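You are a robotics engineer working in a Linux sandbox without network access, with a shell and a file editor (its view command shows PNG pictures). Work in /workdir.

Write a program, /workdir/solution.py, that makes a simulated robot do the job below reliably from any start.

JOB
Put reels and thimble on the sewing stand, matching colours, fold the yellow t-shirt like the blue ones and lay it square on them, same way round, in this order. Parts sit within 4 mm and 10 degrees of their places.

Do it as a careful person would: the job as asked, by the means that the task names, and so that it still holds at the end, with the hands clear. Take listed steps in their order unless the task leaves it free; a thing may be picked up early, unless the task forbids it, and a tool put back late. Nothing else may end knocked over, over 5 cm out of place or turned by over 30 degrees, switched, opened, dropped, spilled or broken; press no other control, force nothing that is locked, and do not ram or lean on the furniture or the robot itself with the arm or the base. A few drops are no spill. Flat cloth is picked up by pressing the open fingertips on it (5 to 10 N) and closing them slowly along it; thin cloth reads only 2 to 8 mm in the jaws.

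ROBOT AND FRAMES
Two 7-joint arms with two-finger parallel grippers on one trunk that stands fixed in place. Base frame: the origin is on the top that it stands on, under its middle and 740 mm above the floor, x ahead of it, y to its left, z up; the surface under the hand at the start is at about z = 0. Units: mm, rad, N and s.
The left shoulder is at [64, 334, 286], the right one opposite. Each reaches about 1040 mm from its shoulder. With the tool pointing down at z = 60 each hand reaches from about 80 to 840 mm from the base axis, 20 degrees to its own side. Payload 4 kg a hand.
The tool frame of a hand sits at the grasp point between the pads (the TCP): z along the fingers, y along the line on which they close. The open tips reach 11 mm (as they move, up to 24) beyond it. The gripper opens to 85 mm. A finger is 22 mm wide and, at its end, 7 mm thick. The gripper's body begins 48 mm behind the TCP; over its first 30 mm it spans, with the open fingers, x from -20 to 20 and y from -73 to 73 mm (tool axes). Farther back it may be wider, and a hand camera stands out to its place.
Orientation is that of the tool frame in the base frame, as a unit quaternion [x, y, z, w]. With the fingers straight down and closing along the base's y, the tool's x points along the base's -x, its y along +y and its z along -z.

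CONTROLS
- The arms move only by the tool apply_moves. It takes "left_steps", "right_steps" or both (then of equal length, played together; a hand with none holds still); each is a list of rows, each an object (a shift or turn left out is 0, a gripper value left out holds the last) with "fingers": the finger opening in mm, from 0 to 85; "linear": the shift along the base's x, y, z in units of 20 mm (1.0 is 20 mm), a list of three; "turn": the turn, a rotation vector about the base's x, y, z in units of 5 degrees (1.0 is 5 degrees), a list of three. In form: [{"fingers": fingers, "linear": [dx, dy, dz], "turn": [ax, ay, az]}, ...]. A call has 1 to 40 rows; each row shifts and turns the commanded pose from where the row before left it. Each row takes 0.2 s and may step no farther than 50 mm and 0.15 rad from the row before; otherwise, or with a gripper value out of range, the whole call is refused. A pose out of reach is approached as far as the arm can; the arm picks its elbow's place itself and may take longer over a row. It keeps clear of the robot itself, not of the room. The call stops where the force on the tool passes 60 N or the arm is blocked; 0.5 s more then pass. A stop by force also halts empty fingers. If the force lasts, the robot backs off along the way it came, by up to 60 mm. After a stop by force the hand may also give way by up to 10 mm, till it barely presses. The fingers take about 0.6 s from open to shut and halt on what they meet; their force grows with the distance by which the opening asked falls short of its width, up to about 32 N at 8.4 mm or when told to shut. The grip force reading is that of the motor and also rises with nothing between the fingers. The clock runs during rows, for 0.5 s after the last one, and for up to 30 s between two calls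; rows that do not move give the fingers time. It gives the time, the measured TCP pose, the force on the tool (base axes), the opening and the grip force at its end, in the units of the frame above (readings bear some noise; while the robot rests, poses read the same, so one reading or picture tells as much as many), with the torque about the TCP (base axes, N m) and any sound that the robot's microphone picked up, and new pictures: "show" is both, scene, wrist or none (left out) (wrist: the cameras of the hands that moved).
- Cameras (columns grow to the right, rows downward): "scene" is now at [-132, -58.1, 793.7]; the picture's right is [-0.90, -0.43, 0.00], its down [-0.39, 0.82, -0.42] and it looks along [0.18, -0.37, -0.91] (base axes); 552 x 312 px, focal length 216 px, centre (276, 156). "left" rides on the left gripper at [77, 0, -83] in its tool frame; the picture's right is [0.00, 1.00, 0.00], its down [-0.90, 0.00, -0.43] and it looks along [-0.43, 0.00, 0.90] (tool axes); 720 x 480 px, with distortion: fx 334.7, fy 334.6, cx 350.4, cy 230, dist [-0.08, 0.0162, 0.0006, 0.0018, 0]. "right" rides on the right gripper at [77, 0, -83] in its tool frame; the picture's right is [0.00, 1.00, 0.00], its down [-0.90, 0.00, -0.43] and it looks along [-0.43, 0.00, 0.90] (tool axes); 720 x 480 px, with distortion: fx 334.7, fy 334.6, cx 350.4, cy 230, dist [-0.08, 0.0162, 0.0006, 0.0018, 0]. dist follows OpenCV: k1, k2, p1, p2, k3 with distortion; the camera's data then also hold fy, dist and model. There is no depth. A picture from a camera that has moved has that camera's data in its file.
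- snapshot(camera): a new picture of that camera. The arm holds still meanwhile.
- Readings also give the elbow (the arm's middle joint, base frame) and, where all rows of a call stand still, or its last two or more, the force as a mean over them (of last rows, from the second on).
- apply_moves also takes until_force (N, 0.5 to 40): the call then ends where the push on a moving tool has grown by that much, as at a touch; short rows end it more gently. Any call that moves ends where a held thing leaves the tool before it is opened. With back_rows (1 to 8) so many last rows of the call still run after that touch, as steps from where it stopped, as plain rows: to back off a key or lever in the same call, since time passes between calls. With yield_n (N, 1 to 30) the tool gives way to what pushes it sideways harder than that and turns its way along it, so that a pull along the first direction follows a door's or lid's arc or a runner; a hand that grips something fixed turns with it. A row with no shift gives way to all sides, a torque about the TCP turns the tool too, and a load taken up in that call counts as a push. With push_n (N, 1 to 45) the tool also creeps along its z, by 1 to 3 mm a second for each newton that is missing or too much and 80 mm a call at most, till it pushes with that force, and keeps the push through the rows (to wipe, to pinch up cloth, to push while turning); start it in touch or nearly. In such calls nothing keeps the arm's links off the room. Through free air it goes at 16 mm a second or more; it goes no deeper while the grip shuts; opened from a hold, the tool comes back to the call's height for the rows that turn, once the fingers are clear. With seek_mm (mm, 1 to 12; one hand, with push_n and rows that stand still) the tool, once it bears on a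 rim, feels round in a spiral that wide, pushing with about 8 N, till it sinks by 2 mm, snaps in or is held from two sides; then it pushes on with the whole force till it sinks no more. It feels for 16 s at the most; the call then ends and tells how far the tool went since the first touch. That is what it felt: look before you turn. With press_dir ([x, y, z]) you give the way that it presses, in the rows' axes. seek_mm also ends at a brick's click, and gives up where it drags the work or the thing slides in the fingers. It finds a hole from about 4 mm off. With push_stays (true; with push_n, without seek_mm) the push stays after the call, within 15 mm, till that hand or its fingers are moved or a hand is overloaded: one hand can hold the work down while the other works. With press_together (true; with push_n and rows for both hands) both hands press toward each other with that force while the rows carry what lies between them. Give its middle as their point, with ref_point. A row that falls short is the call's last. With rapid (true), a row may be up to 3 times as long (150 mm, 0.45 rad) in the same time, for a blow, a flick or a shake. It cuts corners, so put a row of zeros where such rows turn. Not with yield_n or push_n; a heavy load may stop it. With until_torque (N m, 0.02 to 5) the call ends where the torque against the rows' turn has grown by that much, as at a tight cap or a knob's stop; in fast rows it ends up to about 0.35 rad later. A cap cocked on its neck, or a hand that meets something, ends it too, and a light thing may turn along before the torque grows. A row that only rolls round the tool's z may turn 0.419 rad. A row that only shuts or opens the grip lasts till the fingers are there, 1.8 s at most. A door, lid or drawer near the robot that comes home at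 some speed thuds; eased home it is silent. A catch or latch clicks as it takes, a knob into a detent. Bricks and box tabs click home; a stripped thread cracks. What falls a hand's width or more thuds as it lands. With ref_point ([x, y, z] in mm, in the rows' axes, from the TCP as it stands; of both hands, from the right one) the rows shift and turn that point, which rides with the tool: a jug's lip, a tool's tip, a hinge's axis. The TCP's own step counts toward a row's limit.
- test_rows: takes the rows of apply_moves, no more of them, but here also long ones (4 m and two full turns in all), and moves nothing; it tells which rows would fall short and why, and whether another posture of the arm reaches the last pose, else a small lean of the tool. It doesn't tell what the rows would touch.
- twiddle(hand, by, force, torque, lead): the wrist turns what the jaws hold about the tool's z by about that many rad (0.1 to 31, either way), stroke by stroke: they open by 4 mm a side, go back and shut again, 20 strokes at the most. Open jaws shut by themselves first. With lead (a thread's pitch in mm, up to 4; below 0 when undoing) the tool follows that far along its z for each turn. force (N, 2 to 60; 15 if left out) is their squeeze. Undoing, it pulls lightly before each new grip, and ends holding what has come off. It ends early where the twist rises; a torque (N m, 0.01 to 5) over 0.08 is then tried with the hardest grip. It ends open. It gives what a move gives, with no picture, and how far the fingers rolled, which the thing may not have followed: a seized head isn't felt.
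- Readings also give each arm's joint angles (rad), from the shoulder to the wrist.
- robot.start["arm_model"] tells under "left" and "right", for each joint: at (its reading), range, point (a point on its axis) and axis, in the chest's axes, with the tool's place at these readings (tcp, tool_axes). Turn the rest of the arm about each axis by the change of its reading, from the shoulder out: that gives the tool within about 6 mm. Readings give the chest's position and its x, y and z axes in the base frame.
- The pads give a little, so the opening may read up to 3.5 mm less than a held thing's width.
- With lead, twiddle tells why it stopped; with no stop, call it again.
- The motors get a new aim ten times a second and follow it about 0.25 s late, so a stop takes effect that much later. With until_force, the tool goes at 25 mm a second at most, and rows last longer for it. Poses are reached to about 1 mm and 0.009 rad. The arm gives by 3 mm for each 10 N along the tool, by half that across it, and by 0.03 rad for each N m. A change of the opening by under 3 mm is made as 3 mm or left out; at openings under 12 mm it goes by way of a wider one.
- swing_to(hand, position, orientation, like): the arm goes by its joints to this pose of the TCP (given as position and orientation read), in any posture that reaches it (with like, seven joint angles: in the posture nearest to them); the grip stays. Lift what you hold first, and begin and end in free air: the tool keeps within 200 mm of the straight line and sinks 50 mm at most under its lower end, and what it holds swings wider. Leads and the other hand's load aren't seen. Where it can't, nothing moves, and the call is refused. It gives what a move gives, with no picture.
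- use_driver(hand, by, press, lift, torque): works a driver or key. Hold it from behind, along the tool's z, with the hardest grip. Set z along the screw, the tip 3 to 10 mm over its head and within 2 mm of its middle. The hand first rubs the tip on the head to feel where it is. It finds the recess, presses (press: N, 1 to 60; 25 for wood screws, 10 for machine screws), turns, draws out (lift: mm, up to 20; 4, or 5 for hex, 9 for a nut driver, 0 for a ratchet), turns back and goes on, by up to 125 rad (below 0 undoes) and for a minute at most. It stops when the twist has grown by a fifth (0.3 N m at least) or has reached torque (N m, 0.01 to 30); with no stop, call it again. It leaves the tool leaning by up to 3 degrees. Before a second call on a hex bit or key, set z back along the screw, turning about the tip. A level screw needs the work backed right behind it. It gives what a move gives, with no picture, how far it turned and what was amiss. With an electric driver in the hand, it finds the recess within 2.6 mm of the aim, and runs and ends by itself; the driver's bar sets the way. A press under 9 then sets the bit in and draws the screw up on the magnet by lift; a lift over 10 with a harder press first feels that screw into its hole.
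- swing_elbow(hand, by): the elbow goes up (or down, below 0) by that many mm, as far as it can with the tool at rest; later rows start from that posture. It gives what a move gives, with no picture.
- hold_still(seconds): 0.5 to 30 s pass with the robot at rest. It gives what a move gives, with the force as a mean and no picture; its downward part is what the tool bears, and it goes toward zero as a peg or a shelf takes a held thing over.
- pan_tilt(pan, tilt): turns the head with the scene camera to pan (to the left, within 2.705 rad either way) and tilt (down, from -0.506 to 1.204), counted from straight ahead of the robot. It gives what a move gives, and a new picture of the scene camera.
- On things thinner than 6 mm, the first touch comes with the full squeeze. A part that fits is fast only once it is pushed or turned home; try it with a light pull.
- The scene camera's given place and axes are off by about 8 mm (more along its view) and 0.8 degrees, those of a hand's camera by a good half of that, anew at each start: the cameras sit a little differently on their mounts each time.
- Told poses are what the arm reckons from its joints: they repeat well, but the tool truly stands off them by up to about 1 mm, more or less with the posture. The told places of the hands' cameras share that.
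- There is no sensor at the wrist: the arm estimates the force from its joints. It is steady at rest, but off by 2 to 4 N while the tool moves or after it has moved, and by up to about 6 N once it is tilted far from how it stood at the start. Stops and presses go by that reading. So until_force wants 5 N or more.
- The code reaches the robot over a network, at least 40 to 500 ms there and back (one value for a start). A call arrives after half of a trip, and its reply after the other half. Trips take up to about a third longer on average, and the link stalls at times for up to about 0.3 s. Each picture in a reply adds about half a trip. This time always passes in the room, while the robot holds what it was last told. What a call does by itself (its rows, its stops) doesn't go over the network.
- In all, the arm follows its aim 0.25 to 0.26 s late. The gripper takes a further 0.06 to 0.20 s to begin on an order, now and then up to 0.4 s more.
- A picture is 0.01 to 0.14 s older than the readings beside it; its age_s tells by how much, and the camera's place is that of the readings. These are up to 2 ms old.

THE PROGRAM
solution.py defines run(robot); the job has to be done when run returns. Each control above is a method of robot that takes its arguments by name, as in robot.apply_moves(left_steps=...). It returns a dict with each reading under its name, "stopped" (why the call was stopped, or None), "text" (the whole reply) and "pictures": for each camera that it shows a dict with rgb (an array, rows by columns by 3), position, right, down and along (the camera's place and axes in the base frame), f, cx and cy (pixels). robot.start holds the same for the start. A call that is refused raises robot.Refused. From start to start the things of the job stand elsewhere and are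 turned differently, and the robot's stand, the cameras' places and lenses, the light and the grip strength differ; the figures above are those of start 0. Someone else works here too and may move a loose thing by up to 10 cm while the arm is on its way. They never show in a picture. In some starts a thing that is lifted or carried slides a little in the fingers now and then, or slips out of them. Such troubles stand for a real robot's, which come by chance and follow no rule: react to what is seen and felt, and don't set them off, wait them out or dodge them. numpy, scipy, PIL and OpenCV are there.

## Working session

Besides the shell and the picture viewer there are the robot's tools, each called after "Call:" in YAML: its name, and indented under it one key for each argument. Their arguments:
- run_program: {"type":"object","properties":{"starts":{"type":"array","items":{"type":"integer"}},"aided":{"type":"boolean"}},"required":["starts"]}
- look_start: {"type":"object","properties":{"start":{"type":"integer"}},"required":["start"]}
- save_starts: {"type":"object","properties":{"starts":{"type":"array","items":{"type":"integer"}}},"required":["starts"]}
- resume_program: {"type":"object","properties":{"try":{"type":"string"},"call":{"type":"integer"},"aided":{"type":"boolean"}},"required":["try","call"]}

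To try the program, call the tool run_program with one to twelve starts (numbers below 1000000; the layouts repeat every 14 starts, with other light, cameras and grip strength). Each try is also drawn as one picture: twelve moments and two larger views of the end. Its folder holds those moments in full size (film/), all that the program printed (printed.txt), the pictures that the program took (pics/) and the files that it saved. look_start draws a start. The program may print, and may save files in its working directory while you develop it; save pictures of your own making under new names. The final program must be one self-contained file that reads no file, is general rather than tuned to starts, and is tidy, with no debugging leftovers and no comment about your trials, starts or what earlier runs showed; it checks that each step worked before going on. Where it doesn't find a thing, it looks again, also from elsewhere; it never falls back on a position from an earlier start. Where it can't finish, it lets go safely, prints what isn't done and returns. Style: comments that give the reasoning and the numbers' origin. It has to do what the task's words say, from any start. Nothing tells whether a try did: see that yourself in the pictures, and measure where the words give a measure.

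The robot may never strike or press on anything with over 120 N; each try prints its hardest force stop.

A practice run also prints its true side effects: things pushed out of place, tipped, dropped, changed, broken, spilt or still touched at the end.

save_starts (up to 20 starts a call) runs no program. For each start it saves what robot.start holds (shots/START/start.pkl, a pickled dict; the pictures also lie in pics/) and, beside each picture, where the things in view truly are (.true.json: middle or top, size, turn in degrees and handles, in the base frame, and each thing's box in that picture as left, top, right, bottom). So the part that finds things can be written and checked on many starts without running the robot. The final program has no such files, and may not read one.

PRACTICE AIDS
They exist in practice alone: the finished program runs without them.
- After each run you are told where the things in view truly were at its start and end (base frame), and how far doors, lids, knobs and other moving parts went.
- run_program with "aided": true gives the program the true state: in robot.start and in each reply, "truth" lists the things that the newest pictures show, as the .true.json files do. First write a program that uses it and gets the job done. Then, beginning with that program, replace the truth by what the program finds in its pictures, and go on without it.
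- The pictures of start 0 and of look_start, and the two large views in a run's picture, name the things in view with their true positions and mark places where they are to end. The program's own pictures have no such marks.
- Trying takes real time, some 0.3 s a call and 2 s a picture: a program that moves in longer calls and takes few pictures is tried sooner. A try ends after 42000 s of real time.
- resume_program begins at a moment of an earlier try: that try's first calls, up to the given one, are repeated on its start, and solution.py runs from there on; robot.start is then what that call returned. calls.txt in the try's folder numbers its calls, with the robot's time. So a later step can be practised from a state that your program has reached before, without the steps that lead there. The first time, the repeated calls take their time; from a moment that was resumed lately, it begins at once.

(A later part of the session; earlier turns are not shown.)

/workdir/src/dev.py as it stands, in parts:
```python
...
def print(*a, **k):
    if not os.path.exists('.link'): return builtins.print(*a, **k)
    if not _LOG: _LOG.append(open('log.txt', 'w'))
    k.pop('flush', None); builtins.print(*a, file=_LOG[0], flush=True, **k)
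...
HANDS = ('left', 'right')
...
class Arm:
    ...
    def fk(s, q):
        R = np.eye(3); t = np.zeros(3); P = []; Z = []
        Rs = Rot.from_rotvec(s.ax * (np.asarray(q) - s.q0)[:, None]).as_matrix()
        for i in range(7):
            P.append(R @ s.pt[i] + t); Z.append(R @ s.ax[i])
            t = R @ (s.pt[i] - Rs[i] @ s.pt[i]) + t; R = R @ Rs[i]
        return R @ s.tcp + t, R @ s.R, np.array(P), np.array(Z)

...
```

View /workdir/pics/m.png

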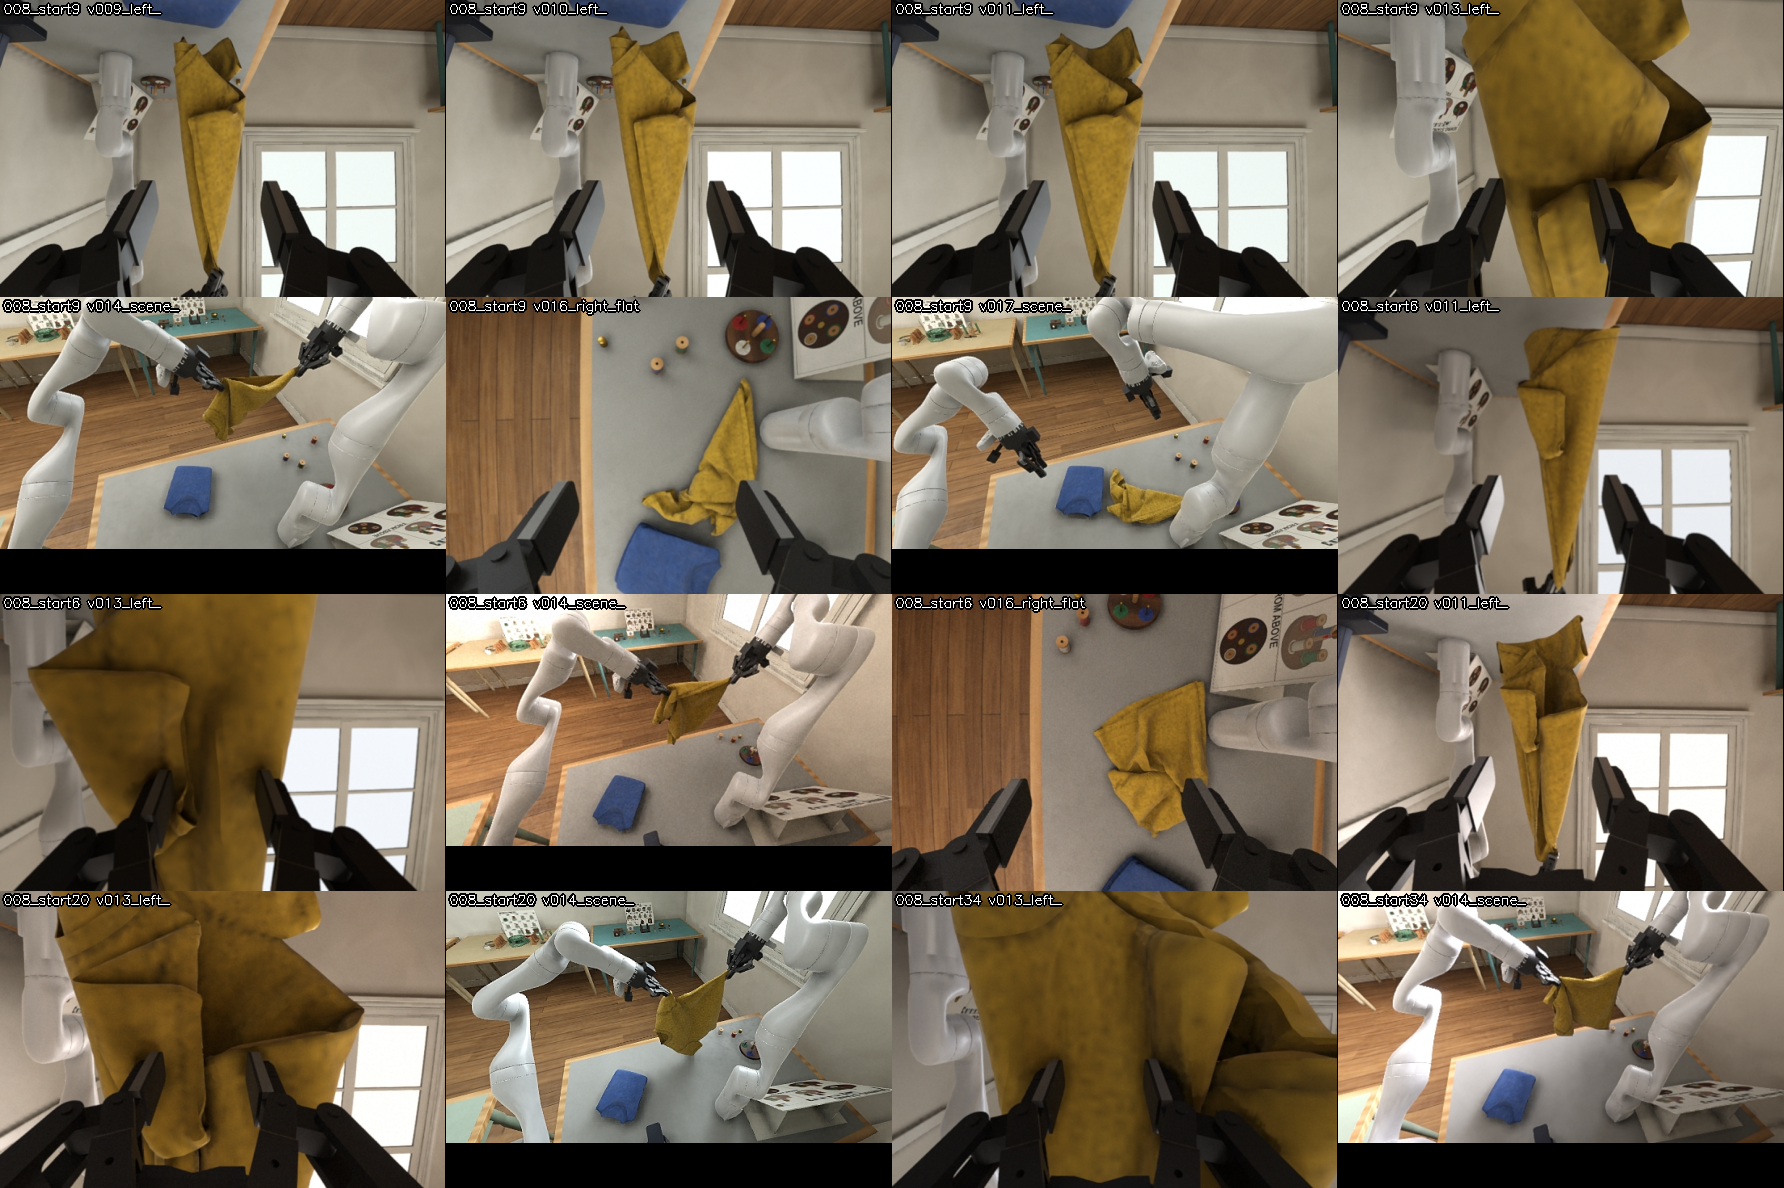

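```bash
cd /workdir && cat > /tmp/b.py <<'EOF'
exec(open('/workdir/src/dev.py').read())
import re,glob
np.set_printoptions(precision=2)
d=pickle.load(open('shots/0/start.pkl','rb'))
arms={h[0]:Arm(d['arm_model'][h],np.array(d['chest position'])) for h in HANDS}
def sim(a,q0,q1,W=np.ones(7)):
    p0,R0,_,_=a.fk(q0);p1,R1,_,_=a.fk(q1); q=q0.copy(); w=Rot.from_matrix(R1@R0.T).as_rotvec()
    for t in np.linspace(0,1,31)[1:]:
        for it in range(2):
            p,R,P,Z=a.fk(q); e=np.r_[(p0+(p1-p0)*t-p)/1000,(Rot.from_rotvec(w*t)*Rot.from_matrix(R0@R.T)).as_rotvec()]
            J=np.vstack([np.cross(Z,p-P).T/1000,Z.T])
            q=q+W*(np.linalg.pinv(J*W)@e)
    n=np.linalg.svd(J)[2][-1]
    return q,n,np.linalg.norm(p1-p0),np.linalg.norm(w),a.fk(q)[2][3],a.fk(q1)[2][3]
for f in ['runs/006_start9/log.txt','runs/007_start8/log.txt','runs/008_start9/log.txt']:
    last={}
    for l in open(f):
        for h,q in re.findall(r'([lr]): \[[^\]]*\] w [^q]*q \[([^\]]*)\]',l):
            q=np.array(eval(q))
            if h in last and 'apply' in l and np.abs(q-last[h]).max()>0.25:
                qs,n,dp,dw,e0,e1=sim(arms[h],last[h],q)
                print(l[:3],h,'from',last[h],'to',q,'err',(q-qs)[[0,2,4,6]],'elb dz %.0f'%(e1-e0)[2])
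            last[h]=q
EOF
python3 /tmp/b.py | sed 's/  */ /g'
```

```text
#7 l from [ 1.08 0.92 0.01 1.4 -0.01 0.66 -1.55] to [ 0.41 0.17 -0.25 1.34 -1.47 0.92 -1.66] err [ 0.25 0.33 -0.08 0.01] elb dz 2
#17 l from [ 0.41 0.17 -0.25 1.34 -1.47 0.92 -1.66] to [ 0.1 0.14 -0.1 2.04 -1.67 1.4 -0.96] err [-0.01 -0.01 0. 0. ] elb dz -0
#17 r from [-0.87 0.73 -0.39 1.91 -0.95 1.66 -0.58] to [-1.33 0.57 -0.78 1.59 -0.95 1.98 -1.12] err [-0.24 -0.4 0.09 -0.12] elb dz -18
#19 l from [ 0.1 0.14 -0.1 2.04 -1.67 1.4 -0.96] to [ 0.02 0.34 -0.05 2.22 -1.62 1.52 -0.59] err [-0. -0. 0. 0.] elb dz -0
#19 r from [-1.33 0.57 -0.78 1.59 -0.95 1.98 -1.12] to [-1.5 0.44 -1.29 1.45 -1.15 1.8 -1.56] err [-0.18 -0.39 0.16 -0.07] elb dz -21
#25 l from [-0.12 0.34 0.02 2.22 -1.46 1.65 -0.58] to [ 0.26 0.32 -0.17 1.88 -1.77 1.2 -0.9 ] err [-0. -0. 0. 0.] elb dz -0
#32 l from [ 0.44 0.42 -0.24 1.73 -1.89 0.97 -0.88] to [ 0.19 0.18 -0.17 2. -1.75 1.26 -0.94] err [-0.01 -0.01 0. 0. ] elb dz -0
#32 r from [-1.48 0.33 -1.34 1.39 -1.27 1.75 -1.67] to [-1.47 0.64 -1.15 1.7 -0.89 1.72 -1.21] err [-0. -0.01 0. -0.01] elb dz -2
#7 l from [ 1.26 0.87 -0. 1.48 -0. 0.79 0.01] to [ 0.89 0.4 0.17 0.76 -0.07 1.99 0.05] err [-0. -0. 0. -0.] elb dz 0
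#10 l from [ 0.89 0.4 0.17 0.76 -0.07 1.99 0.05] to [ 1.16 0.43 0.75 0.8 -0.32 2. -2.54] err [ 0.02 0.05 -0.02 0.02] elb dz -1
#14 r from [-0.61 0.49 -0.01 2.06 -0.89 1.58 -0.48] to [-0.16 0.53 -0.24 2.38 -1.5 1.1 -0.26] err [ 0.01 0.01 -0. 0. ] elb dz 0
#18 l from [ 1.16 0.43 0.75 0.8 -0.32 2. -2.54] to [ 1.24 0.28 0.59 1.45 -0.78 1.08 -2.4 ] err [-0.02 -0.03 0.01 -0.01] elb dz 0
#18 r from [-0.16 0.53 -0.24 2.38 -1.5 1.1 -0.26] to [-0.46 0.09 0.17 1.46 -0.3 1.79 -0.98] err [ 0.05 0.06 -0. 0.01] elb dz 0
#21 l from [ 1.24 0.28 0.59 1.45 -0.78 1.08 -2.4 ] to [ 0.84 0.65 0.56 1.03 -1. 1.31 -2.21] err [-0. -0. 0. -0.] elb dz 0
#21 r from [-0.46 0.09 0.17 1.46 -0.3 1.79 -0.98] to [-0.34 0.48 0.13 1.08 -0.37 1.74 -1.14] err [ 0. 0.01 -0. 0. ] elb dz -0
#22 l from [ 0.84 0.65 0.56 1.03 -1. 1.31 -2.21] to [ 1.4 0.73 0.36 2.25 -2.35 0.69 -0.85] err [ 0.01 0.01 0. -0.01] elb dz -0
#22 r from [-0.34 0.48 0.13 1.08 -0.37 1.74 -1.14] to [-0.55 0.59 0.2 2.3 -0.21 0.77 -0.69] err [-0. -0. 0. -0.] elb dz 0
#25 l from [ 1.39 0.73 0.36 2.25 -2.34 0.69 -0.85] to [ 1.2 0.24 0.17 2.26 -1.53 0.37 -1.58] err [-0.03 -0.03 0. -0. ] elb dz 0
#25 r from [-0.55 0.59 0.21 2.3 -0.21 0.77 -0.7 ] to [-0.56 0.27 0.31 2.03 -0.05 1.34 -0.73] err [ 0.01 0.01 -0. 0. ] elb dz -0
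#26 r from [-0.56 0.27 0.31 2.03 -0.05 1.34 -0.73] to [ 0.09 -0.01 -0.29 1.89 0.4 1.44 -2.04] err [ 0.01 0.01 -0. -0. ] elb dz -0
#7 l from [ 1.07 1. 0. 1.15 -0.01 0.98 0.01] to [ 0.88 0.32 0.03 0.69 -0.02 1.76 0. ] err [-0.02 -0.05 0.02 -0.01] elb dz -0
#10 l from [ 0.88 0.32 0.03 0.69 -0.02 1.76 0. ] to [ 0.81 0.32 -0.12 0.68 0.06 1.76 0.93] err [-0.01 -0.02 0.01 -0. ] elb dz -0
#12 l from [ 0.81 0.32 -0.12 0.68 0.06 1.76 0.93] to [ 0.76 0.34 -0.21 0.66 0.1 1.78 1.86] err [ 0.02 0.04 -0.02 0.01] elb dz 0
#15 r from [-0.89 0.65 -0.01 1.5 -0.71 2. -0.63] to [-0.44 0.53 -0.26 2.01 -1.12 1.31 -0.66] err [-0.04 -0.05 0.01 -0.01] elb dz -1
#18 l from [ 0.76 0.34 -0.21 0.66 0.1 1.78 1.86] to [-0.38 1.22 -2.59 1.58 1.04 1.8 3.06] err [-0.52 -2.67 1.74 -1.66] elb dz -273
#18 r from [-0.44 0.53 -0.26 2.01 -1.12 1.31 -0.66] to [-0. -0. -0.56 1.22 -0.05 1.54 0.12] err [ 0.02 0.02 -0. 0. ] elb dz -0
#20 l from [-0.38 1.22 -2.59 1.58 1.04 1.8 3.06] to [-0.48 1.82 -3.06 1.95 1.09 1.94 3.06] err [ 0.19 -0.24 0.07 -0.14] elb dz -13
#28 l from [-0.48 1.82 -3.06 1.95 1.09 1.94 3.06] to [-0.37 1.94 -2.36 2.35 1.65 1.21 2.85] err [-0.32 0.43 -0.03 -0.01] elb dz 62
#31 l from [-0.37 1.94 -2.36 2.36 1.66 1.21 2.85] to [ 0.17 1.12 -2.29 1.25 1.36 1.56 3.03] err [-0. 0. -0. 0.] elb dz 1
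#31 r from [ 0.17 0.12 -0.62 0.97 0.1 1.69 -0.35] to [-0.76 0.3 -0.13 1.07 -0.43 2.05 -1.09] err [-0.12 -0.18 0.04 -0.05] elb dz -0
#34 l from [ 0.17 1.12 -2.29 1.25 1.36 1.56 3.03] to [ 0.32 1.24 -2.55 1.21 1.64 1.81 3.06] err [ 0.15 -0.27 0.28 -0.03] elb dz -44
#36 l from [ 0.33 1.26 -2.57 1.21 1.67 1.83 3.06] to [ 0.46 1.9 -2.01 1.85 1.68 1.59 2.44] err [-0.06 0.15 -0.08 -0.02] elb dz 38
#36 r from [-0.65 0.43 -0.14 0.99 -0.39 1.96 -1.16] to [-0.51 0.56 0.07 2.5 0.27 0.45 -1.28] err [ 0. 0. -0. 0.] elb dz -0
#39 r from [-0.5 0.56 0.07 2.49 0.27 0.45 -1.28] to [-0.64 0.25 0.05 2.33 0.23 0.91 -1.06] err [-0. -0. 0. -0.] elb dz -0
#40 l from [ 0.44 1.71 -2.15 1.91 1.46 1.68 2.32] to [-0.18 1.4 -2.35 1.75 0.87 1.87 2.72] err [-0.14 0.19 -0.07 0.17] elb dz 46
#40 r from [-0.64 0.25 0.05 2.33 0.23 0.91 -1.06] to [ 0.05 0.1 -0.56 1.56 0.41 1.75 -2.17] err [ 0.02 0.02 -0. 0. ] elb dz 0
#43 r from [ 0.05 0.1 -0.56 1.56 0.41 1.75 -2.17] to [ 0.31 0.28 -0.63 1.39 0.43 1.88 -2.47] err [ 0.01 0.01 -0. 0. ] elb dz 0
```

```bash
cd /workdir && mv src/dev.py exp/olddev.py && cat > src/a_base.py <<'EOF'
from collections import namedtuple

import cv2
import numpy as np
from scipy import ndimage
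from scipy.optimize import least_squares
from scipy.spatial import cKDTree
from scipy.spatial.transform import Rotation as Rot

HANDS = ("left", "right")
OTHER = {"left": "right", "right": "left"}
SIDE = {"left": 1, "right": -1}
X, Y, UP = np.eye(3)


class Trouble(Exception):
    """A step did not work out; the caller looks again and starts it anew."""


# ---------------------------------------------------------------- geometry

def vec(*values):
    return np.array(values, float)


def norm(v):
    return np.linalg.norm(v, axis=-1)


def unit(v):
    v = np.asarray(v, float)
    return v / (norm(v)[..., None] + 1e-12)


def at(p, z=0.0):
    """The point over or under p at height z."""
    return vec(p[0], p[1], z)


def wrap(angle):
    return (angle + np.pi) % (2 * np.pi) - np.pi


def bearing(v):
    return np.arctan2(v[1], v[0])


def toward(angle):
    return vec(np.cos(angle), np.sin(angle), 0)


def turn(axis, angle):
    return Rot.from_rotvec(unit(axis) * angle).as_matrix()


def turn_between(first, second):
    """Rotation vector, in base axes, that takes one orientation to another."""
    return Rot.from_matrix(second @ first.T).as_rotvec()


def tool_axes(fingers, camera):
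    """Orientation with the fingers along one direction and the camera to the side of another."""
    z = unit(fingers)
    x = unit(camera - z * (z @ camera))
    return np.stack([x, np.cross(z, x), z], 1)
EOF
cat > src/b_motion.py <<'EOF'


# ---------------------------------------------------------------- the arms

TIP = 24.0          # shut fingertips reach this far beyond the TCP (data sheet)
BITE = 17.0         # pinched cloth sits this far beyond the TCP, just inside the tips

# A waypoint: the point `reach` mm along the fingers goes to p.  R is the wished
# orientation; `firm` weighs it about the tool's x, y and z, so that a hand that
# is far out or close to its own base may lean where the step allows it.
Key = namedtuple("Key", "p R fingers firm reach", defaults=(None, None, (1, 1, 1), 0.0))
EXACT = (40, 40, 40)


class Arm:
    """Kinematics from robot.start["arm_model"], with balls for the arm's bulk."""

    # (link, height in the upright arm above the shoulder, radius), sized from pictures of the arm
    LINK_BALLS = ((1, 105, 50), (1, 210, 48), (2, 315, 48), (2, 421, 58),
                  (3, 525, 46), (3, 630, 42), (4, 735, 48), (5, 810, 42))
    # (x, y, z in the tool frame, radius): flange, its sensor head, gripper body,
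    # knuckles, hand camera and, last, the fingers
    TOOL_BALLS = ((0, 0, -165, 44), (55, 25, -165, 24), (55, -25, -165, 24), (-35, 0, -125, 30),
                  (0, 0, -100, 42), (0, 42, -62, 24), (0, -42, -62, 24), (82, 0, -93, 28),
                  (0, 0, -25, 24), (0, 0, 8, 15))

    def __init__(self, hand, model, chest):
        self.side = SIDE[hand]
        self.limits = np.array(model["range"], float)
        self.rest = np.array(model["at"], float)
        self.points = np.array(model["point"]) + chest
        self.cross = np.array([np.cross(np.eye(3), a) for a in unit(model["axis"])])
        self.tcp = np.array(model["tcp"]) + chest
        self.axes = Rot.from_matrix(np.array(model["tool_axes"]).T).as_matrix()
        self.shoulder = at(self.points[0], self.points[1, 2])
        R, t = (a[0] for a in self._links(np.zeros((1, 7))))
        self.link = np.array([b[0] for b in self.LINK_BALLS] + [6] * len(self.TOOL_BALLS))
        self.radius = np.array([b[-1] for b in self.LINK_BALLS + self.TOOL_BALLS], float)
        self.centres = np.array([R[k].T @ (self.shoulder + h * UP - t[k]) for k, h, _ in self.LINK_BALLS]
                                + [self.tcp + self.axes @ b[:3] for b in self.TOOL_BALLS])

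    def _links(self, Q):
        angle = (Q - self.rest)[:, :, None, None]
        R = np.eye(3) + np.sin(angle) * self.cross + (1 - np.cos(angle)) * (self.cross @ self.cross)
        t = self.points[..., None] - R @ self.points[..., None]
        for k in range(1, 7):
            t[:, k] = R[:, k - 1] @ t[:, k] + t[:, k - 1]
            R[:, k] = R[:, k - 1] @ R[:, k]
        return R, t[..., 0]

    def poses(self, Q):
        """TCP, tool axes and ball centres for each row of joint angles."""
        R, t = self._links(Q)
        balls = (R[:, self.link] @ self.centres[..., None])[..., 0] + t[:, self.link]
        return R[:, 6] @ self.tcp + t[:, 6], R[:, 6] @ self.axes, balls

    def pose(self, q):
        return tuple(a[0] for a in self.poses(q[None]))

    def elbow_up(self, tcp, R):
        """Closed-form posture with the elbow on top; it ignores the links' 12 mm offsets."""
        upper, fore, hand = (norm(a - b) for a, b in ((self.points[3], self.points[1]),
                                                      (self.points[5], self.points[3]),
                                                      (self.tcp, self.points[5])))
        wrist = tcp - hand * R[:, 2] - self.shoulder
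        bend = np.arccos(np.clip((wrist @ wrist - upper ** 2 - fore ** 2) / (2 * upper * fore), -0.8, 0.9))
        lift = (np.arctan2(norm(wrist[:2]), wrist[2])
                - np.arctan2(fore * np.sin(bend), upper + fore * np.cos(bend)))
        W = turn(Y, -lift - bend) @ turn(UP, -bearing(wrist)) @ R * (-1, -1, 1)
        q = vec(-self.side * bearing(wrist), lift, 0, bend, self.side * np.arctan2(W[1, 2], W[0, 2]),
                np.arccos(np.clip(W[2, 2], -1, 1)), self.side * np.arctan2(W[2, 1], -W[2, 0]))
        return np.clip(q, *self.limits.T)


class Room:
    """What the arms keep off: the top, upright cylinders on it, and walls."""

    def __init__(self, arms):
        # x, y, radius, height: the head's mast with its bracket, and the arms' feet
        self.fixed = [(0, 0, 35, 900), (35, 0, 45, 120)] + [(*a.shoulder[:2], 55, 340) for a in arms]
        self.things = {}
        self.low, self.high = vec(-2000, -2000), vec(2000, 2000)

    def gap(self, points):
        posts = np.array(self.fixed + [c for group in self.things.values() for c in group], float)
        out = norm(points[..., None, :2] - posts[:, :2]) - posts[:, 2]
        over = points[..., None, 2] - posts[:, 3]
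        gap = np.hypot(np.maximum(out, 0), np.maximum(over, 0)) + np.minimum(np.maximum(out, over), 0)
        walls = np.minimum(points[..., :2] - self.low, self.high - points[..., :2])
        return np.minimum(gap.min(-1), walls.min(-1))


class Body:
    """The robot's newest readings, and moves through waypoints for one hand or both."""

    CLEARANCE = 14.0
    # Kept from each joint's ends, because the robot places the elbow a little
    # differently from this model.  The shoulder does not lean far back, the
    # elbow stays off the stretched arm and the wrist bends one way only.
    SPARE = np.array([(0.3, 0.3), (1.8, 0.3), (0.5, 0.5), (0.35, 0.08), (0.3, 0.3), (2.15, 0.1), (0.2, 0.2)])

    def __init__(self, robot):
        self.robot = robot
        self.state = dict(robot.start)
        chest = vec(*self.state["chest position"])
        self.arm = {h: Arm(h, self.state["arm_model"][h], chest) for h in HANDS}
        self.room = Room(self.arm.values())

    def call(self, control, **arguments):
        reply = getattr(self.robot, control)(**arguments)
        self.state.update(reply)
        return reply

    def position(self, hand, reach=0.0):
        return vec(*self.state[hand + "_position"]) + reach * self.axes(hand)[:, 2]

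    def axes(self, hand):
        return Rot.from_quat(self.state[hand + "_orientation"]).as_matrix()

    def joints(self, hand):
        return vec(*self.state[hand + "_joint angles"])

    def opening(self, hand):
        return self.state[hand + "_grip_width"]

    def force(self, hand):
        return vec(*self.state[hand + "_ft_force"])

    def _strain(self, hand, Q, key, other):
        """Weighted misfits of the postures Q for a waypoint; `other` holds the other arm's balls."""
        arm = self.arm[hand]
        tcp, R, balls = arm.poses(Q)
        twist = Rot.from_matrix(key.R.T @ R).as_rotvec()
        low, high = arm.limits[:, 0] + self.SPARE[:, 0], arm.limits[:, 1] - self.SPARE[:, 1]
        gap = self.room.gap(balls)
        gap[:, :-2] = np.minimum(gap[:, :-2], balls[:, :-2, 2] + 6)
        gap[:, -2:] = np.inf  # the fingers are meant to touch things
        tool = slice(len(arm.LINK_BALLS), None)
        own = norm(balls[:, tool, None] - balls[:, None, :3]) - arm.radius[:3]
        gap[:, tool] = np.minimum(gap[:, tool], own.min(-1))
        crowding = [np.maximum(self.CLEARANCE + arm.radius - gap, 0)]
        if other is not None:
            apart = (norm(balls[:, :, None] - other) - arm.radius).min(-1)
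            crowding.append(np.maximum(self.CLEARANCE + 10 + arm.radius - apart, 0))
        return np.hstack([0.5 * (tcp + key.reach * R[:, :, 2] - key.p), twist * key.firm,
                          30 * (np.maximum(Q - high, 0) + np.minimum(Q - low, 0)),
                          1.5 * Q[:, 2:3] * (0.25 + np.abs(np.sin(Q[:, 1:2]))), 0.12 * np.hstack(crowding)])

    def _settle(self, hand, q, key, other, rounds):
        """Damped Gauss-Newton steps on the strain; gives the posture and its cost."""
        probe = np.vstack([np.zeros(7), 1e-4 * np.eye(7)])
        shares = vec(0, 0.1, 0.3, 0.6, 1)[:, None]
        for _ in range(rounds):
            strain = self._strain(hand, q + probe, key, other)
            slope = (strain[1:] - strain[0]) / 1e-4
            step = -np.linalg.solve(slope @ slope.T + 0.02 * np.eye(7), slope @ strain[0])
            trials = q + shares * step * min(1, 0.4 / (np.abs(step).max() + 1e-9))
            # The position weighs so much that each trial is first pulled back onto it.
            tcp, R, _ = self.arm[hand].poses(trials)
            aim = strain[0, :3] + (trials - q) @ slope[:, :3]
            trials += (aim - 0.5 * (tcp + key.reach * R[:, :, 2] - key.p)) @ np.linalg.pinv(slope[:, :3], 0.02)
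            costs = (self._strain(hand, trials, key, other) ** 2).sum(1)
            q, cost = trials[costs.argmin()], costs.min()
            if costs[0] - cost < 1e-4:
                break
        return q, cost

    def posture(self, hand, key, near=None, other=None):
        """The best posture for a waypoint and its cost: about the square of the lean it needs, in rad."""
        seeds = [self.arm[hand].elbow_up(key.p - key.reach * key.R[:, 2], key.R)]
        if near is not None and np.abs(near - seeds[0]).max() > 0.7:
            seeds.append(near)
        found = [self._settle(hand, q, key, other, 20) for q in seeds]
        travel = [0 if near is None else 0.01 * norm(q - near) ** 2 for q, _ in found]
        return found[np.argmin([cost + way for (_, cost), way in zip(found, travel)])]

    def balls(self, hand, q=None):
        return self.arm[hand].pose(self.joints(hand) if q is None else q)[2]

    def _leg(self, starts, keys, step):
        """Postures, row by row, on the straight way from the postures `starts` to a waypoint for each hand."""
        ends = dict(starts)
        for h in keys:
            ends[h] = self.posture(h, keys[h], starts[h])[0]
        for h in list(keys) * len(keys):
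            ends[h] = self._settle(h, ends[h], keys[h], self.balls(OTHER[h], ends[OTHER[h]]), 6)[0]
        ways, count = {}, 1
        for h, key in keys.items():
            tcp, R, _ = self.arm[h].pose(starts[h])
            p, spin = tcp + key.reach * R[:, 2], turn_between(R, self.arm[h].pose(ends[h])[1])
            # The shortest turn may run the wrist into its stop; then the joints show the way.
            halfway = self.arm[h].pose((starts[h] + ends[h]) / 2)[1]
            by_joints = norm(turn_between(turn(spin, norm(spin) / 2) @ R, halfway)) > 0.5
            ways[h] = p, R, spin, by_joints
            angle = np.abs(ends[h] - starts[h]).max() if by_joints else norm(spin)
            count = int(max(count, np.ceil(norm(key.p - p) / step), np.ceil(angle / 0.13)))
        now, track = dict(starts), []
        for share in np.arange(1, count + 1) / count:
            for h, (p, R, spin, by_joints) in ways.items():
                wish = (self.arm[h].pose(starts[h] + share * (ends[h] - starts[h]))[1] if by_joints
                        else turn(spin, share * norm(spin)) @ R)
                key = keys[h]._replace(p=p + share * (keys[h].p - p), R=wish, firm=np.maximum(keys[h].firm, 3))
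                now[h] = self._settle(h, now[h] + (ends[h] - starts[h]) / count, key,
                                      self.balls(OTHER[h], now[OTHER[h]]), 3)[0]
            track.append(dict(now))
        return track

    def rows(self, ways, step=45.0):
        """Rows for apply_moves that take each hand through its list of waypoints."""
        postures = {h: self.joints(h) for h in HANDS}
        last = {h: (self.position(h), self.axes(h)) for h in ways}
        rows = {h: [] for h in ways}
        for keys in zip(*ways.values()):
            keys = {h: k if k.R is not None else k._replace(R=last[h][1]) for h, k in zip(ways, keys)}
            origin = {h: last[h][0] + k.reach * last[h][1][:, 2] for h, k in keys.items()}
            track = self._leg(postures, keys, step)
            for index, postures in enumerate(track):
                steps = {}
                for h, key in keys.items():
                    R = self.arm[h].pose(postures[h])[1]
                    if index == len(track) - 1 and norm(turn_between(R, key.R)) < 0.01:
                        R = key.R
                    tcp = origin[h] + (index + 1) / len(track) * (key.p - origin[h]) - key.reach * R[:, 2]
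                    steps[h] = tcp - last[h][0], turn_between(last[h][1], R)
                    last[h] = tcp, R
                # A row may step 50 mm and 0.15 rad, in units of 20 mm and 5 degrees.
                parts = int(max(max(norm(s) / 49.5, norm(w) / 0.149) for s, w in steps.values())) + 1
                for h, (shift, spin) in steps.items():
                    row = {"linear": (shift / parts / 20).tolist(), "turn": (np.degrees(spin) / parts / 5).tolist()}
                    if keys[h].fingers is not None:
                        row["fingers"] = float(keys[h].fingers)
                    rows[h] += [row] * parts
        return rows

    def play(self, rows, **options):
        """Runs rows, 40 to a call; a stop that was not asked for is a trouble."""
        for first in range(0, len(next(iter(rows.values()))), 40):
            reply = self.call("apply_moves", **{h + "_steps": r[first:first + 40] for h, r in rows.items()},
                              **options)
            if reply["stopped"]:
                if "until_force" not in options and "push_n" not in options:
                    raise Trouble(reply["stopped"])
                break
        return reply

    def move(self, ways, step=45.0, **options):
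        ways = {h: [way] if isinstance(way, Key) else way for h, way in ways.items()}
        reply = self.play(self.rows(ways, step), **options)
        for h, way in ways.items():
            if not options and norm(self.position(h, way[-1].reach) - way[-1].p) > 25:
                raise Trouble(f"the {h} hand did not get where it should")
        return reply

    def shift(self, shifts, step=45.0, fingers=None, **options):
        """A straight move of each hand by its own vector, without a turn."""
        count = int(max(norm(s) for s in shifts.values()) / step) + 1
        grip = {} if fingers is None else {"fingers": float(fingers)}
        return self.play({h: [{"linear": (s / count / 20).tolist(), **grip}] * count
                          for h, s in shifts.items()}, **options)

    def grip(self, hands, *openings):
        """Takes the fingers through the openings given, a row for each."""
        return self.play({h: [{"fingers": float(w)} for w in openings] for h in hands})
EOF
cat > src/z_dev.py <<'EOF'


# ================= development only
import os, time, json, builtins, pickle, traceback
np.set_printoptions(precision=1, suppress=True, linewidth=160)
_LOG = []
def log(*a):
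    if not os.path.exists('.link'): return builtins.print(*a)
    if not _LOG: _LOG.append(open('log.txt', 'w'))
    builtins.print(*a, file=_LOG[0], flush=True)
class Spy:
    def __init__(s, robot):
        s._r = robot; s.start = robot.start; s.Refused = robot.Refused; s.n = 0; s.k = 0; s.truth = {}; s.t = robot.start.get('time_s', 0); s.tag = ''; s.st = {}
        if 'left_position' not in s.start: s.start = dict(s.start, **{k: v for k, v in robot.hold_still(seconds=0.5).items() if k != 'pictures'})
        if 'arm_model' not in s.start: s.start = dict(s.start, arm_model=ARM_MODEL)
        s.note(s.start); globals()['SPY'] = s
    def note(s, r):
        s.st.update({k: v for k, v in r.items() if k.startswith(('left_', 'right_', 'head'))})
        for t in r.get('truth', []):
            if t['name'] == 'folded blue t-shirt' and t['centre'][2] < 20: continue
            s.truth[t['name']] = t
    def shirt(s):
        t = s.truth.get('yellow t-shirt')
        if t: log('   SHIRT', np.int_(t['own_corners']).tolist(), np.int_(t['neck']).tolist(), t['lies_open'], t['top_z'])
        return t
    def __getattr__(s, name):
        def f(**kw):
            t = time.time(); s.n += 1
            try: r = getattr(s._r, name)(**kw)
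            except s.Refused as e:
                log(f'#{s.n} {name} REFUSED', e); raise
            s.note(r); who = [f.name for f in traceback.extract_stack()[:-1] if f.name not in ('call', 'play', 'move', 'shift', 'grip', 'snap', '<listcomp>', '<dictcomp>', '<lambda>')][-1]
            hs = [h for h in HANDS if h + '_steps' in kw or kw.get('hand') == h]
            extra = [l[:170] for l in r['text'].split('\n') if not l.startswith(('time_s', 'left_', 'right_', 'chest', 'head', 'taken', 'stopped')) and 'joints allow' not in l]
            if 'time_s' in r:
                n = len(kw.get(hs[0] + '_steps', [])) if hs else ''
                log(f"#{s.n} {who}{'' if name == 'apply_moves' else ':' + name} {n} t{r['time_s']:.0f} +{r['time_s'] - s.t:.1f} r{time.time() - t:.0f}",
                    *[f"{h[0]}:{np.round(r[h + '_position']).astype(int).tolist()} w{r[h + '_grip_width']} F{r[h + '_ft_force']} q{np.round(r[h + '_joint angles'], 1).tolist()}".replace(', ', ',') for h in hs],
                    (r['stopped'] or '').replace('the force on the tool changed by as much as was asked', 'TOUCH').split('; the commanded')[0][:150], extra or '')
                s.t = r['time_s']
            for cam, pic in r['pictures'].items():
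                s.k += 1; nm = f'v{s.k:03d}_{cam}_{s.tag or who}'
                cv2.imwrite(nm + '.png', pic['rgb'][..., ::-1]); log(f'#{s.n} pic', nm)
                json.dump(dict(cam={k: (v.tolist() if hasattr(v, 'tolist') else v) for k, v in pic.items() if k != 'rgb'}, truth=s.truth, call=s.n, st=s.st), open(nm + '.json', 'w'))
            return r
        return f
EOF
python3 - <<'EOF'
import pickle
d=pickle.load(open('/workdir/shots/0/start.pkl','rb'))
open('/workdir/src/z_dev.py','a').write('ARM_MODEL = '+repr(d['arm_model'])+'\n')
EOF
cat > tools/fake.py <<'EOF'
"""Offline kinematic stand-in for the robot (min-norm IK with clamping); exec after the src files."""
class Fake:
    class Refused(Exception): pass
    def __init__(s, start, verbose=True):
        s.start = pickle.load(open(f'/workdir/shots/{start}/start.pkl', 'rb')); s.verbose = verbose
        th = {}
        for c in ('scene', 'left', 'right'):
            for t in json.load(open(f'/workdir/shots/{start}/pics/000_{c}.true.json'))['things']: th[(t['name'], t['centre'][2])] = t
        s.start['truth'] = list(th.values())
        s.arm = {h: Arm(h, s.start['arm_model'][h], vec(*s.start['chest position'])) for h in HANDS}
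        s.q = {h: vec(*s.start[h + '_joint angles']) for h in HANDS}; s.w = {h: 85. for h in HANDS}; s.t = 0; s.bad = []; s.room = None
    def reply(s, text=''):
        r = dict(stopped=None, text='time_s' + text, time_s=s.t, pictures={})
        for h in HANDS:
            p, R, _ = s.arm[h].pose(s.q[h])
            r.update({h + '_position': p.tolist(), h + '_orientation': Rot.from_matrix(R).as_quat().tolist(), h + '_joint angles': s.q[h].tolist(),
                      h + '_grip_width': max(s.w[h], 3.), h + '_ft_force': [0, 0, 0]})
        return r
    def track(s, h, p, R):
        a = s.arm[h]; q = s.q[h].copy(); P = np.vstack([np.zeros(7), 1e-5 * np.eye(7)])
        for _ in range(12):
            t, M, _b = a.poses(q + P)
            e = np.hstack([(p - t) / 1000, Rot.from_matrix(R @ M.transpose(0, 2, 1)).as_rotvec() * 0.5])
            if norm(e[0]) < 1e-4: break
            J = -(e[1:] - e[0]).T / 1e-5
            d = J.T @ np.linalg.solve(J @ J.T + 1e-4 * np.eye(6), e[0])
            lock = (q + d > a.limits[:, 1]) & (q >= a.limits[:, 1]) | (q + d < a.limits[:, 0]) & (q <= a.limits[:, 0])
            J[:, lock] = 0; d = J.T @ np.linalg.solve(J @ J.T + 1e-4 * np.eye(6), e[0])
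            q = np.clip(q + np.clip(d, -.3, .3), *a.limits.T)
        dq = np.abs(q - s.q[h]).max(); s.q[h] = q
        return norm(e[0, :3]) * 1000, norm(e[0, 3:]) * 2, dq
    def apply_moves(s, left_steps=None, right_steps=None, **kw):
        rows = {h: r for h, r in zip(HANDS, (left_steps, right_steps)) if r}
        cmd = {h: s.arm[h].pose(s.q[h])[:2] for h in rows}; text = ''; gap = 1e9; wgap = 1e9; jump = 0
        for i in range(len(next(iter(rows.values())))):
            dt = 0.2
            for h, r in rows.items():
                d = vec(*r[i].get('linear', (0, 0, 0))) * 20; w = np.radians(vec(*r[i].get('turn', (0, 0, 0))) * 5); k = 3 if kw.get('rapid') else 1
                assert norm(d) <= 50 * k and norm(w) <= .15 * k and len(r) <= 40
                s.w[h] = r[i].get('fingers', s.w[h])
                cmd[h] = cmd[h][0] + d, Rot.from_rotvec(w).as_matrix() @ cmd[h][1]
                ep, er, dq = s.track(h, *cmd[h]); dt = max(dt, dq / 0.8); jump = max(jump, dq)
                if (ep > 3 or er > .03) and 'SHORT' not in text: text += f'\nSHORT {h} row {i} {ep:.0f}mm {er:.2f}rad q={np.round(s.q[h], 2).tolist()}'
            s.t += dt
            B = [s.arm[h].pose(s.q[h])[2] for h in HANDS]; rad = s.arm['left'].radius
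            gap = min(gap, (norm(B[0][:, None] - B[1]) - rad[:, None] - rad).min())
            if s.room: wgap = min(wgap, min((np.minimum(s.room.gap(b), b[:, 2]) - rad)[:-2].min() for b in B))
        if gap < 5: text += f'\nARMS {gap:.0f}'
        if wgap < 0: text += f'\nROOM {wgap:.0f}'
        if jump > .6: text += f'\nJUMP {jump:.1f}'
        if text: s.bad.append(text.replace('\n', ' '))
        s.t += .6; r = s.reply(text)
        if 'until_force' in kw: r['stopped'] = 'the force on the tool changed by as much as was asked'
        return r
    def hold_still(s, **k): return s.reply()
    def pan_tilt(s, **k): return s.reply()
    def snapshot(s, **k): return dict(stopped=None, text='taken', pictures={})
    def swing_elbow(s, **k): return s.reply()
    def swing_to(s, hand, position, orientation, like):
        s.q[hand] = vec(*like); s.track(hand, vec(*position), Rot.from_quat(orientation).as_matrix()); s.t += 5; return s.reply()
EOF
cat > exp/common.py <<'EOF'

LOOSE = (3, 1, 1)
def sideways(h, tilt=0):
    t = np.radians(tilt)
    return tool_axes(vec(0, -SIDE[h] * np.cos(t), -np.sin(t)), vec(0, SIDE[h] * np.sin(t), -np.cos(t)))
def C(p, R=None, f=None, firm=(1, 1, 1)): return Key(np.array(p, float), R, f, firm, BITE)
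def corners(b):
    b.call('snapshot', camera='scene'); t = SPY.shirt(); return np.array(t['own_corners'] + [t['neck']])
def top(b, h, p, closing, prefer=None):
    """fingers down, closing along +-closing"""
    opts = [tool_axes(-UP, s * np.cross(UP, closing)) for s in (1, -1)]
    if prefer is not None: return max(opts, key=lambda R: R[:, 0] @ prefer)
    return min(opts, key=lambda R: abs(b.posture(h, C(p, R))[0][6] + 1.0))
def pinch(b, spots, w=40):
    b.move({h: [C(at(p, 90), R, w, (20, 1, 2)), C(at(p, 22), R, w, (20, 1, 2))] for h, (p, R) in spots.items()})
    for h in spots: b.shift({h: -26 * UP}, step=5, until_force=5)
    b.grip(spots, 0)
    return all(b.opening(h) > 0.8 for h in spots)
def look(b, h, p, z=400):
    b.move({h: Key(at(p, z) + vec(0, SIDE[h] * 20, 0), sideways(h, 115), 85)}); b.call('snapshot', camera=h); SPY.shirt()
EOF
cat > exp/e6.py <<'EOF'

def run(robot):
    b = Body(Spy(robot))
    if hasattr(robot, 'track') and 'Fake' in str(type(robot)): robot.room = b.room
    t = SPY.shirt(); c = np.array(t['centre']); tip = np.array(t['corners'][3]); u = unit(at(tip - c))
    b.call('pan_tilt', pan=-0.3, tilt=0.75)
    h, o = 'right', 'left'
    H = vec(380, -200, 720)
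    b.move({o: C(H + vec(0, 260, -400), sideways(o)), h: C(at(tip, 250), sideways(h, 90))})
    if not pinch(b, {h: (tip - 15 * u, top(b, h, tip, u))}): return
    b.move({h: [C(at(tip, 250)), C(H, sideways(h))]})
    b.call('hold_still', seconds=1)
    b.call('snapshot', camera=o)
    K = corners(b); a = K[K[:, 2].argmin()]
    b.move({o: Key(a + vec(0, 90, 0), sideways(o), 40, EXACT)})
    b.call('snapshot', camera=o)
    K = corners(b); a = K[K[:, 2].argmin()]
    b.move({o: Key(a + vec(0, 8, 1), sideways(o), 40, EXACT)})
    b.call('snapshot', camera=o)
    b.grip([o], 0)
    b.call('snapshot', camera=o)
    if b.opening(o) < 0.5: return
    d = norm(b.position(h, BITE) - b.position(o, BITE)) - 5
    def both(x, z, tilt, yc=-290): return {k: C([x, yc + SIDE[k] * d / 2, z], sideways(k, tilt)) for k in HANDS}
    def seq(*L): return {k: [l[k] for l in L] for k in HANDS}
    b.move(both(400, 500, 45))
    b.call('hold_still', seconds=0.5)
    K = corners(b)
    b.move(seq(both(560, 420, 60), both(560, 300, 70), both(170, 25, 85)), step=35)
    b.grip(HANDS, 40)
    b.shift({k: vec(0, SIDE[k] * 30, 80) for k in HANDS})
    b.move({'left': Key(vec(350, 120, 300), sideways('left', 90))})
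    look(b, 'right', vec(340, -260, 0))
    K = corners(b); mid = vec(*SPY.truth['yellow t-shirt']['centre'])
    if norm(K[0] - K[3]) < 280: return
    P = [K[0], K[3]]
    if P[0][1] + 100 > P[1][1] and P[0][0] < P[1][0]: P = P[::-1]
    spots = {}
    for k, p in zip(('right', 'left'), P):
        u = unit(at(p - mid)); spots[k] = (at(p) - 8 * u, top(b, k, p, u))
    if not pinch(b, spots): return
    d = 325
    b.move({k: C(at(spots[k][0], 300)) for k in HANDS})
    b.move(both(400, 560, 60))
    b.call('hold_still', seconds=0.5)
    K = corners(b)
    b.move(seq(both(590, 480, 60), both(590, 330, 70), both(150, 25, 85)), step=35)
    b.grip(HANDS, 40)
    b.shift({k: vec(0, SIDE[k] * 30, 80) for k in HANDS})
    b.move({'left': Key(vec(350, 120, 300), sideways('left', 90))})
    look(b, 'right', vec(340, -260, 0))
    corners(b)
EOF
cat > tools/mk.sh <<'EOF'
#!/bin/bash
# mk.sh exp files... : development build
cd /workdir; cat src/[a-y]_*.py src/z_dev.py "$@" > solution.py; python3 -m py_compile solution.py && echo built
EOF
cat > tools/dry.py <<'EOF'
import sys, time
exec(open('/workdir/solution.py').read()); exec(open('/workdir/tools/fake.py').read())
for s in sys.argv[1:]:
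    f = Fake(int(s)); t = time.time(); run(f); print(s, 'cpu', round(time.time() - t, 1), 'sim', round(f.t), f.bad)
EOF
tools/mk.sh exp/common.py exp/e6.py; OMP_NUM_THREADS=1 python3 tools/dry.py 6 | cut -c1-220
```

```text
built
   SHIRT [[323, -395, 2], [333, -363, 1], [273, -265, 1], [356, -399, 1]] [287, -381, 30] 0.21 107.0
#1 run:pan_tilt  t0 +0.0 r0  
#2 run 40 t9 +8.8 r0 l:[392,57,336] w85.0 F[0,0,0] q[0.5,0.1,0.5,2.2,-1.2,1.1,-0.1] r:[290,-310,270] w85.0 F[0,0,0] q[-0.3,-0.0,-0.4,2.0,-0.0,1.3,-1.9]  ['ROOM -9']
#3 run 9 t11 +2.4 r0 l:[374,74,328] w85.0 F[0,0,0] q[0.5,-0.0,0.5,2.5,-1.6,1.0,-0.7] r:[307,-201,267] w85.0 F[0,0,0] q[-0.1,0.0,-0.6,2.0,0.0,1.2,-2.1]  
#4 pinch 15 t15 +3.6 r0 r:[307,-216,39] w40.0 F[0,0,0] q[0.2,0.5,-0.4,2.4,0.9,0.3,-1.3]  ['ROOM -14']
#5 pinch 6 t17 +1.8 r0 r:[307,-216,13] w40.0 F[0,0,0] q[0.4,0.6,-0.1,2.5,1.0,0.1,-1.5] TOUCH ['ROOM -17']
#6 pinch 1 t17 +0.8 r0 r:[307,-216,13] w3.0 F[0,0,0] q[0.4,0.6,-0.1,2.5,1.0,0.1,-1.5]  ['ROOM -17']
#7 run 25 t25 +7.2 r0 r:[376,-217,720] w3.0 F[0,0,0] q[-1.5,0.8,-2.2,1.5,-0.5,1.0,-2.1]  ['SHORT right row 0 5mm 0.01rad q=[-0.38, 0.85, -1.26, 2.53, 1.54, 0.84, -2.03]', 'ROOM -22', 'JUMP 1.1']
#8 run:hold_still  t25 +0.0 r0  
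   SHIRT [[323, -395, 2], [333, -363, 1], [273, -265, 1], [356, -399, 1]] [287, -381, 30] 0.21 107.0
#11 run 11 t27 +2.8 r0 l:[333,-273,1] w40.0 F[0,0,0] q[0.9,1.2,0.1,1.9,-2.4,1.2,-0.1]  ['ROOM -71']
   SHIRT [[323, -395, 2], [333, -363, 1], [273, -265, 1], [356, -399, 1]] [287, -381, 30] 0.21 107.0
#14 run 2 t28 +1.0 r0 l:[333,-355,2] w40.0 F[0,0,0] q[1.0,1.3,0.1,1.6,-2.5,1.1,-0.2]  ['ROOM -71']
#16 run 1 t29 +0.8 r0 l:[333,-355,2] w3.0 F[0,0,0] q[1.0,1.3,0.1,1.6,-2.5,1.1,-0.2]  ['ROOM -71']
#18 run 27 t36 +7.2 r0 l:[405,96,502] w3.0 F[0,0,0] q[-0.2,0.4,-0.0,1.6,-1.2,1.9,-1.2] r:[390,-658,514] w3.0 F[0,0,0] q[-2.1,0.6,-2.0,1.3,0.6,1.3,-1.6]  ['ROOM -51']
#19 run:hold_still  t36 +0.0 r0  
   SHIRT [[323, -395, 2], [333, -363, 1], [273, -265, 1], [356, -399, 1]] [287, -381, 30] 0.21 107.0
#21 run 30 t43 +6.6 r0 l:[170,81,42] w3.0 F[0,0,0] q[1.2,0.5,0.1,2.5,-0.2,0.2,-2.6] r:[168,-657,42] w3.0 F[0,0,0] q[-1.8,0.6,-0.7,2.4,1.5,0.4,-1.8]  ['ROOM -19']
#22 run 1 t44 +0.8 r0 l:[170,81,42] w40.0 F[0,0,0] q[1.2,0.5,0.1,2.5,-0.2,0.2,-2.6] r:[168,-657,42] w40.0 F[0,0,0] q[-1.8,0.6,-0.7,2.4,1.5,0.4,-1.8]  ['ROOM -19']
#23 run 2 t45 +1.4 r0 l:[170,111,122] w40.0 F[0,0,0] q[1.3,0.2,0.2,2.4,-0.1,0.5,-2.6] r:[168,-687,122] w40.0 F[0,0,0] q[-2.1,0.5,-1.0,2.2,0.9,0.6,-1.1]  ['ROOM -16']
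#24 run 6 t47 +1.8 r0 l:[350,120,300] w40.0 F[0,0,0] q[1.0,-0.0,0.4,1.9,-0.0,1.1,-2.2]  ['ROOM -15']
#25 look 12 t51 +3.6 r0 r:[340,-280,400] w85.0 F[0,0,0] q[-2.3,-0.0,-2.7,1.6,0.4,1.7,-2.0]  ['ROOM -5']
   SHIRT [[323, -395, 2], [333, -363, 1], [273, -265, 1], [356, -399, 1]] [287, -381, 30] 0.21 107.0
   SHIRT [[323, -395, 2], [333, -363, 1], [273, -265, 1], [356, -399, 1]] [287, -381, 30] 0.21 107.0
6 cpu 1.0 sim 51 [' ROOM -9', ' ROOM -14', ' ROOM -17', ' ROOM -17', ' SHORT right row 0 5mm 0.01rad q=[-0.38, 0.85, -1.26, 2.53, 1.54, 0.84, -2.03] ROOM -22 JUMP 1.1', ' ROOM -71', ' ROOM -71', ' ROOM -71', ' ROOM -51',
```

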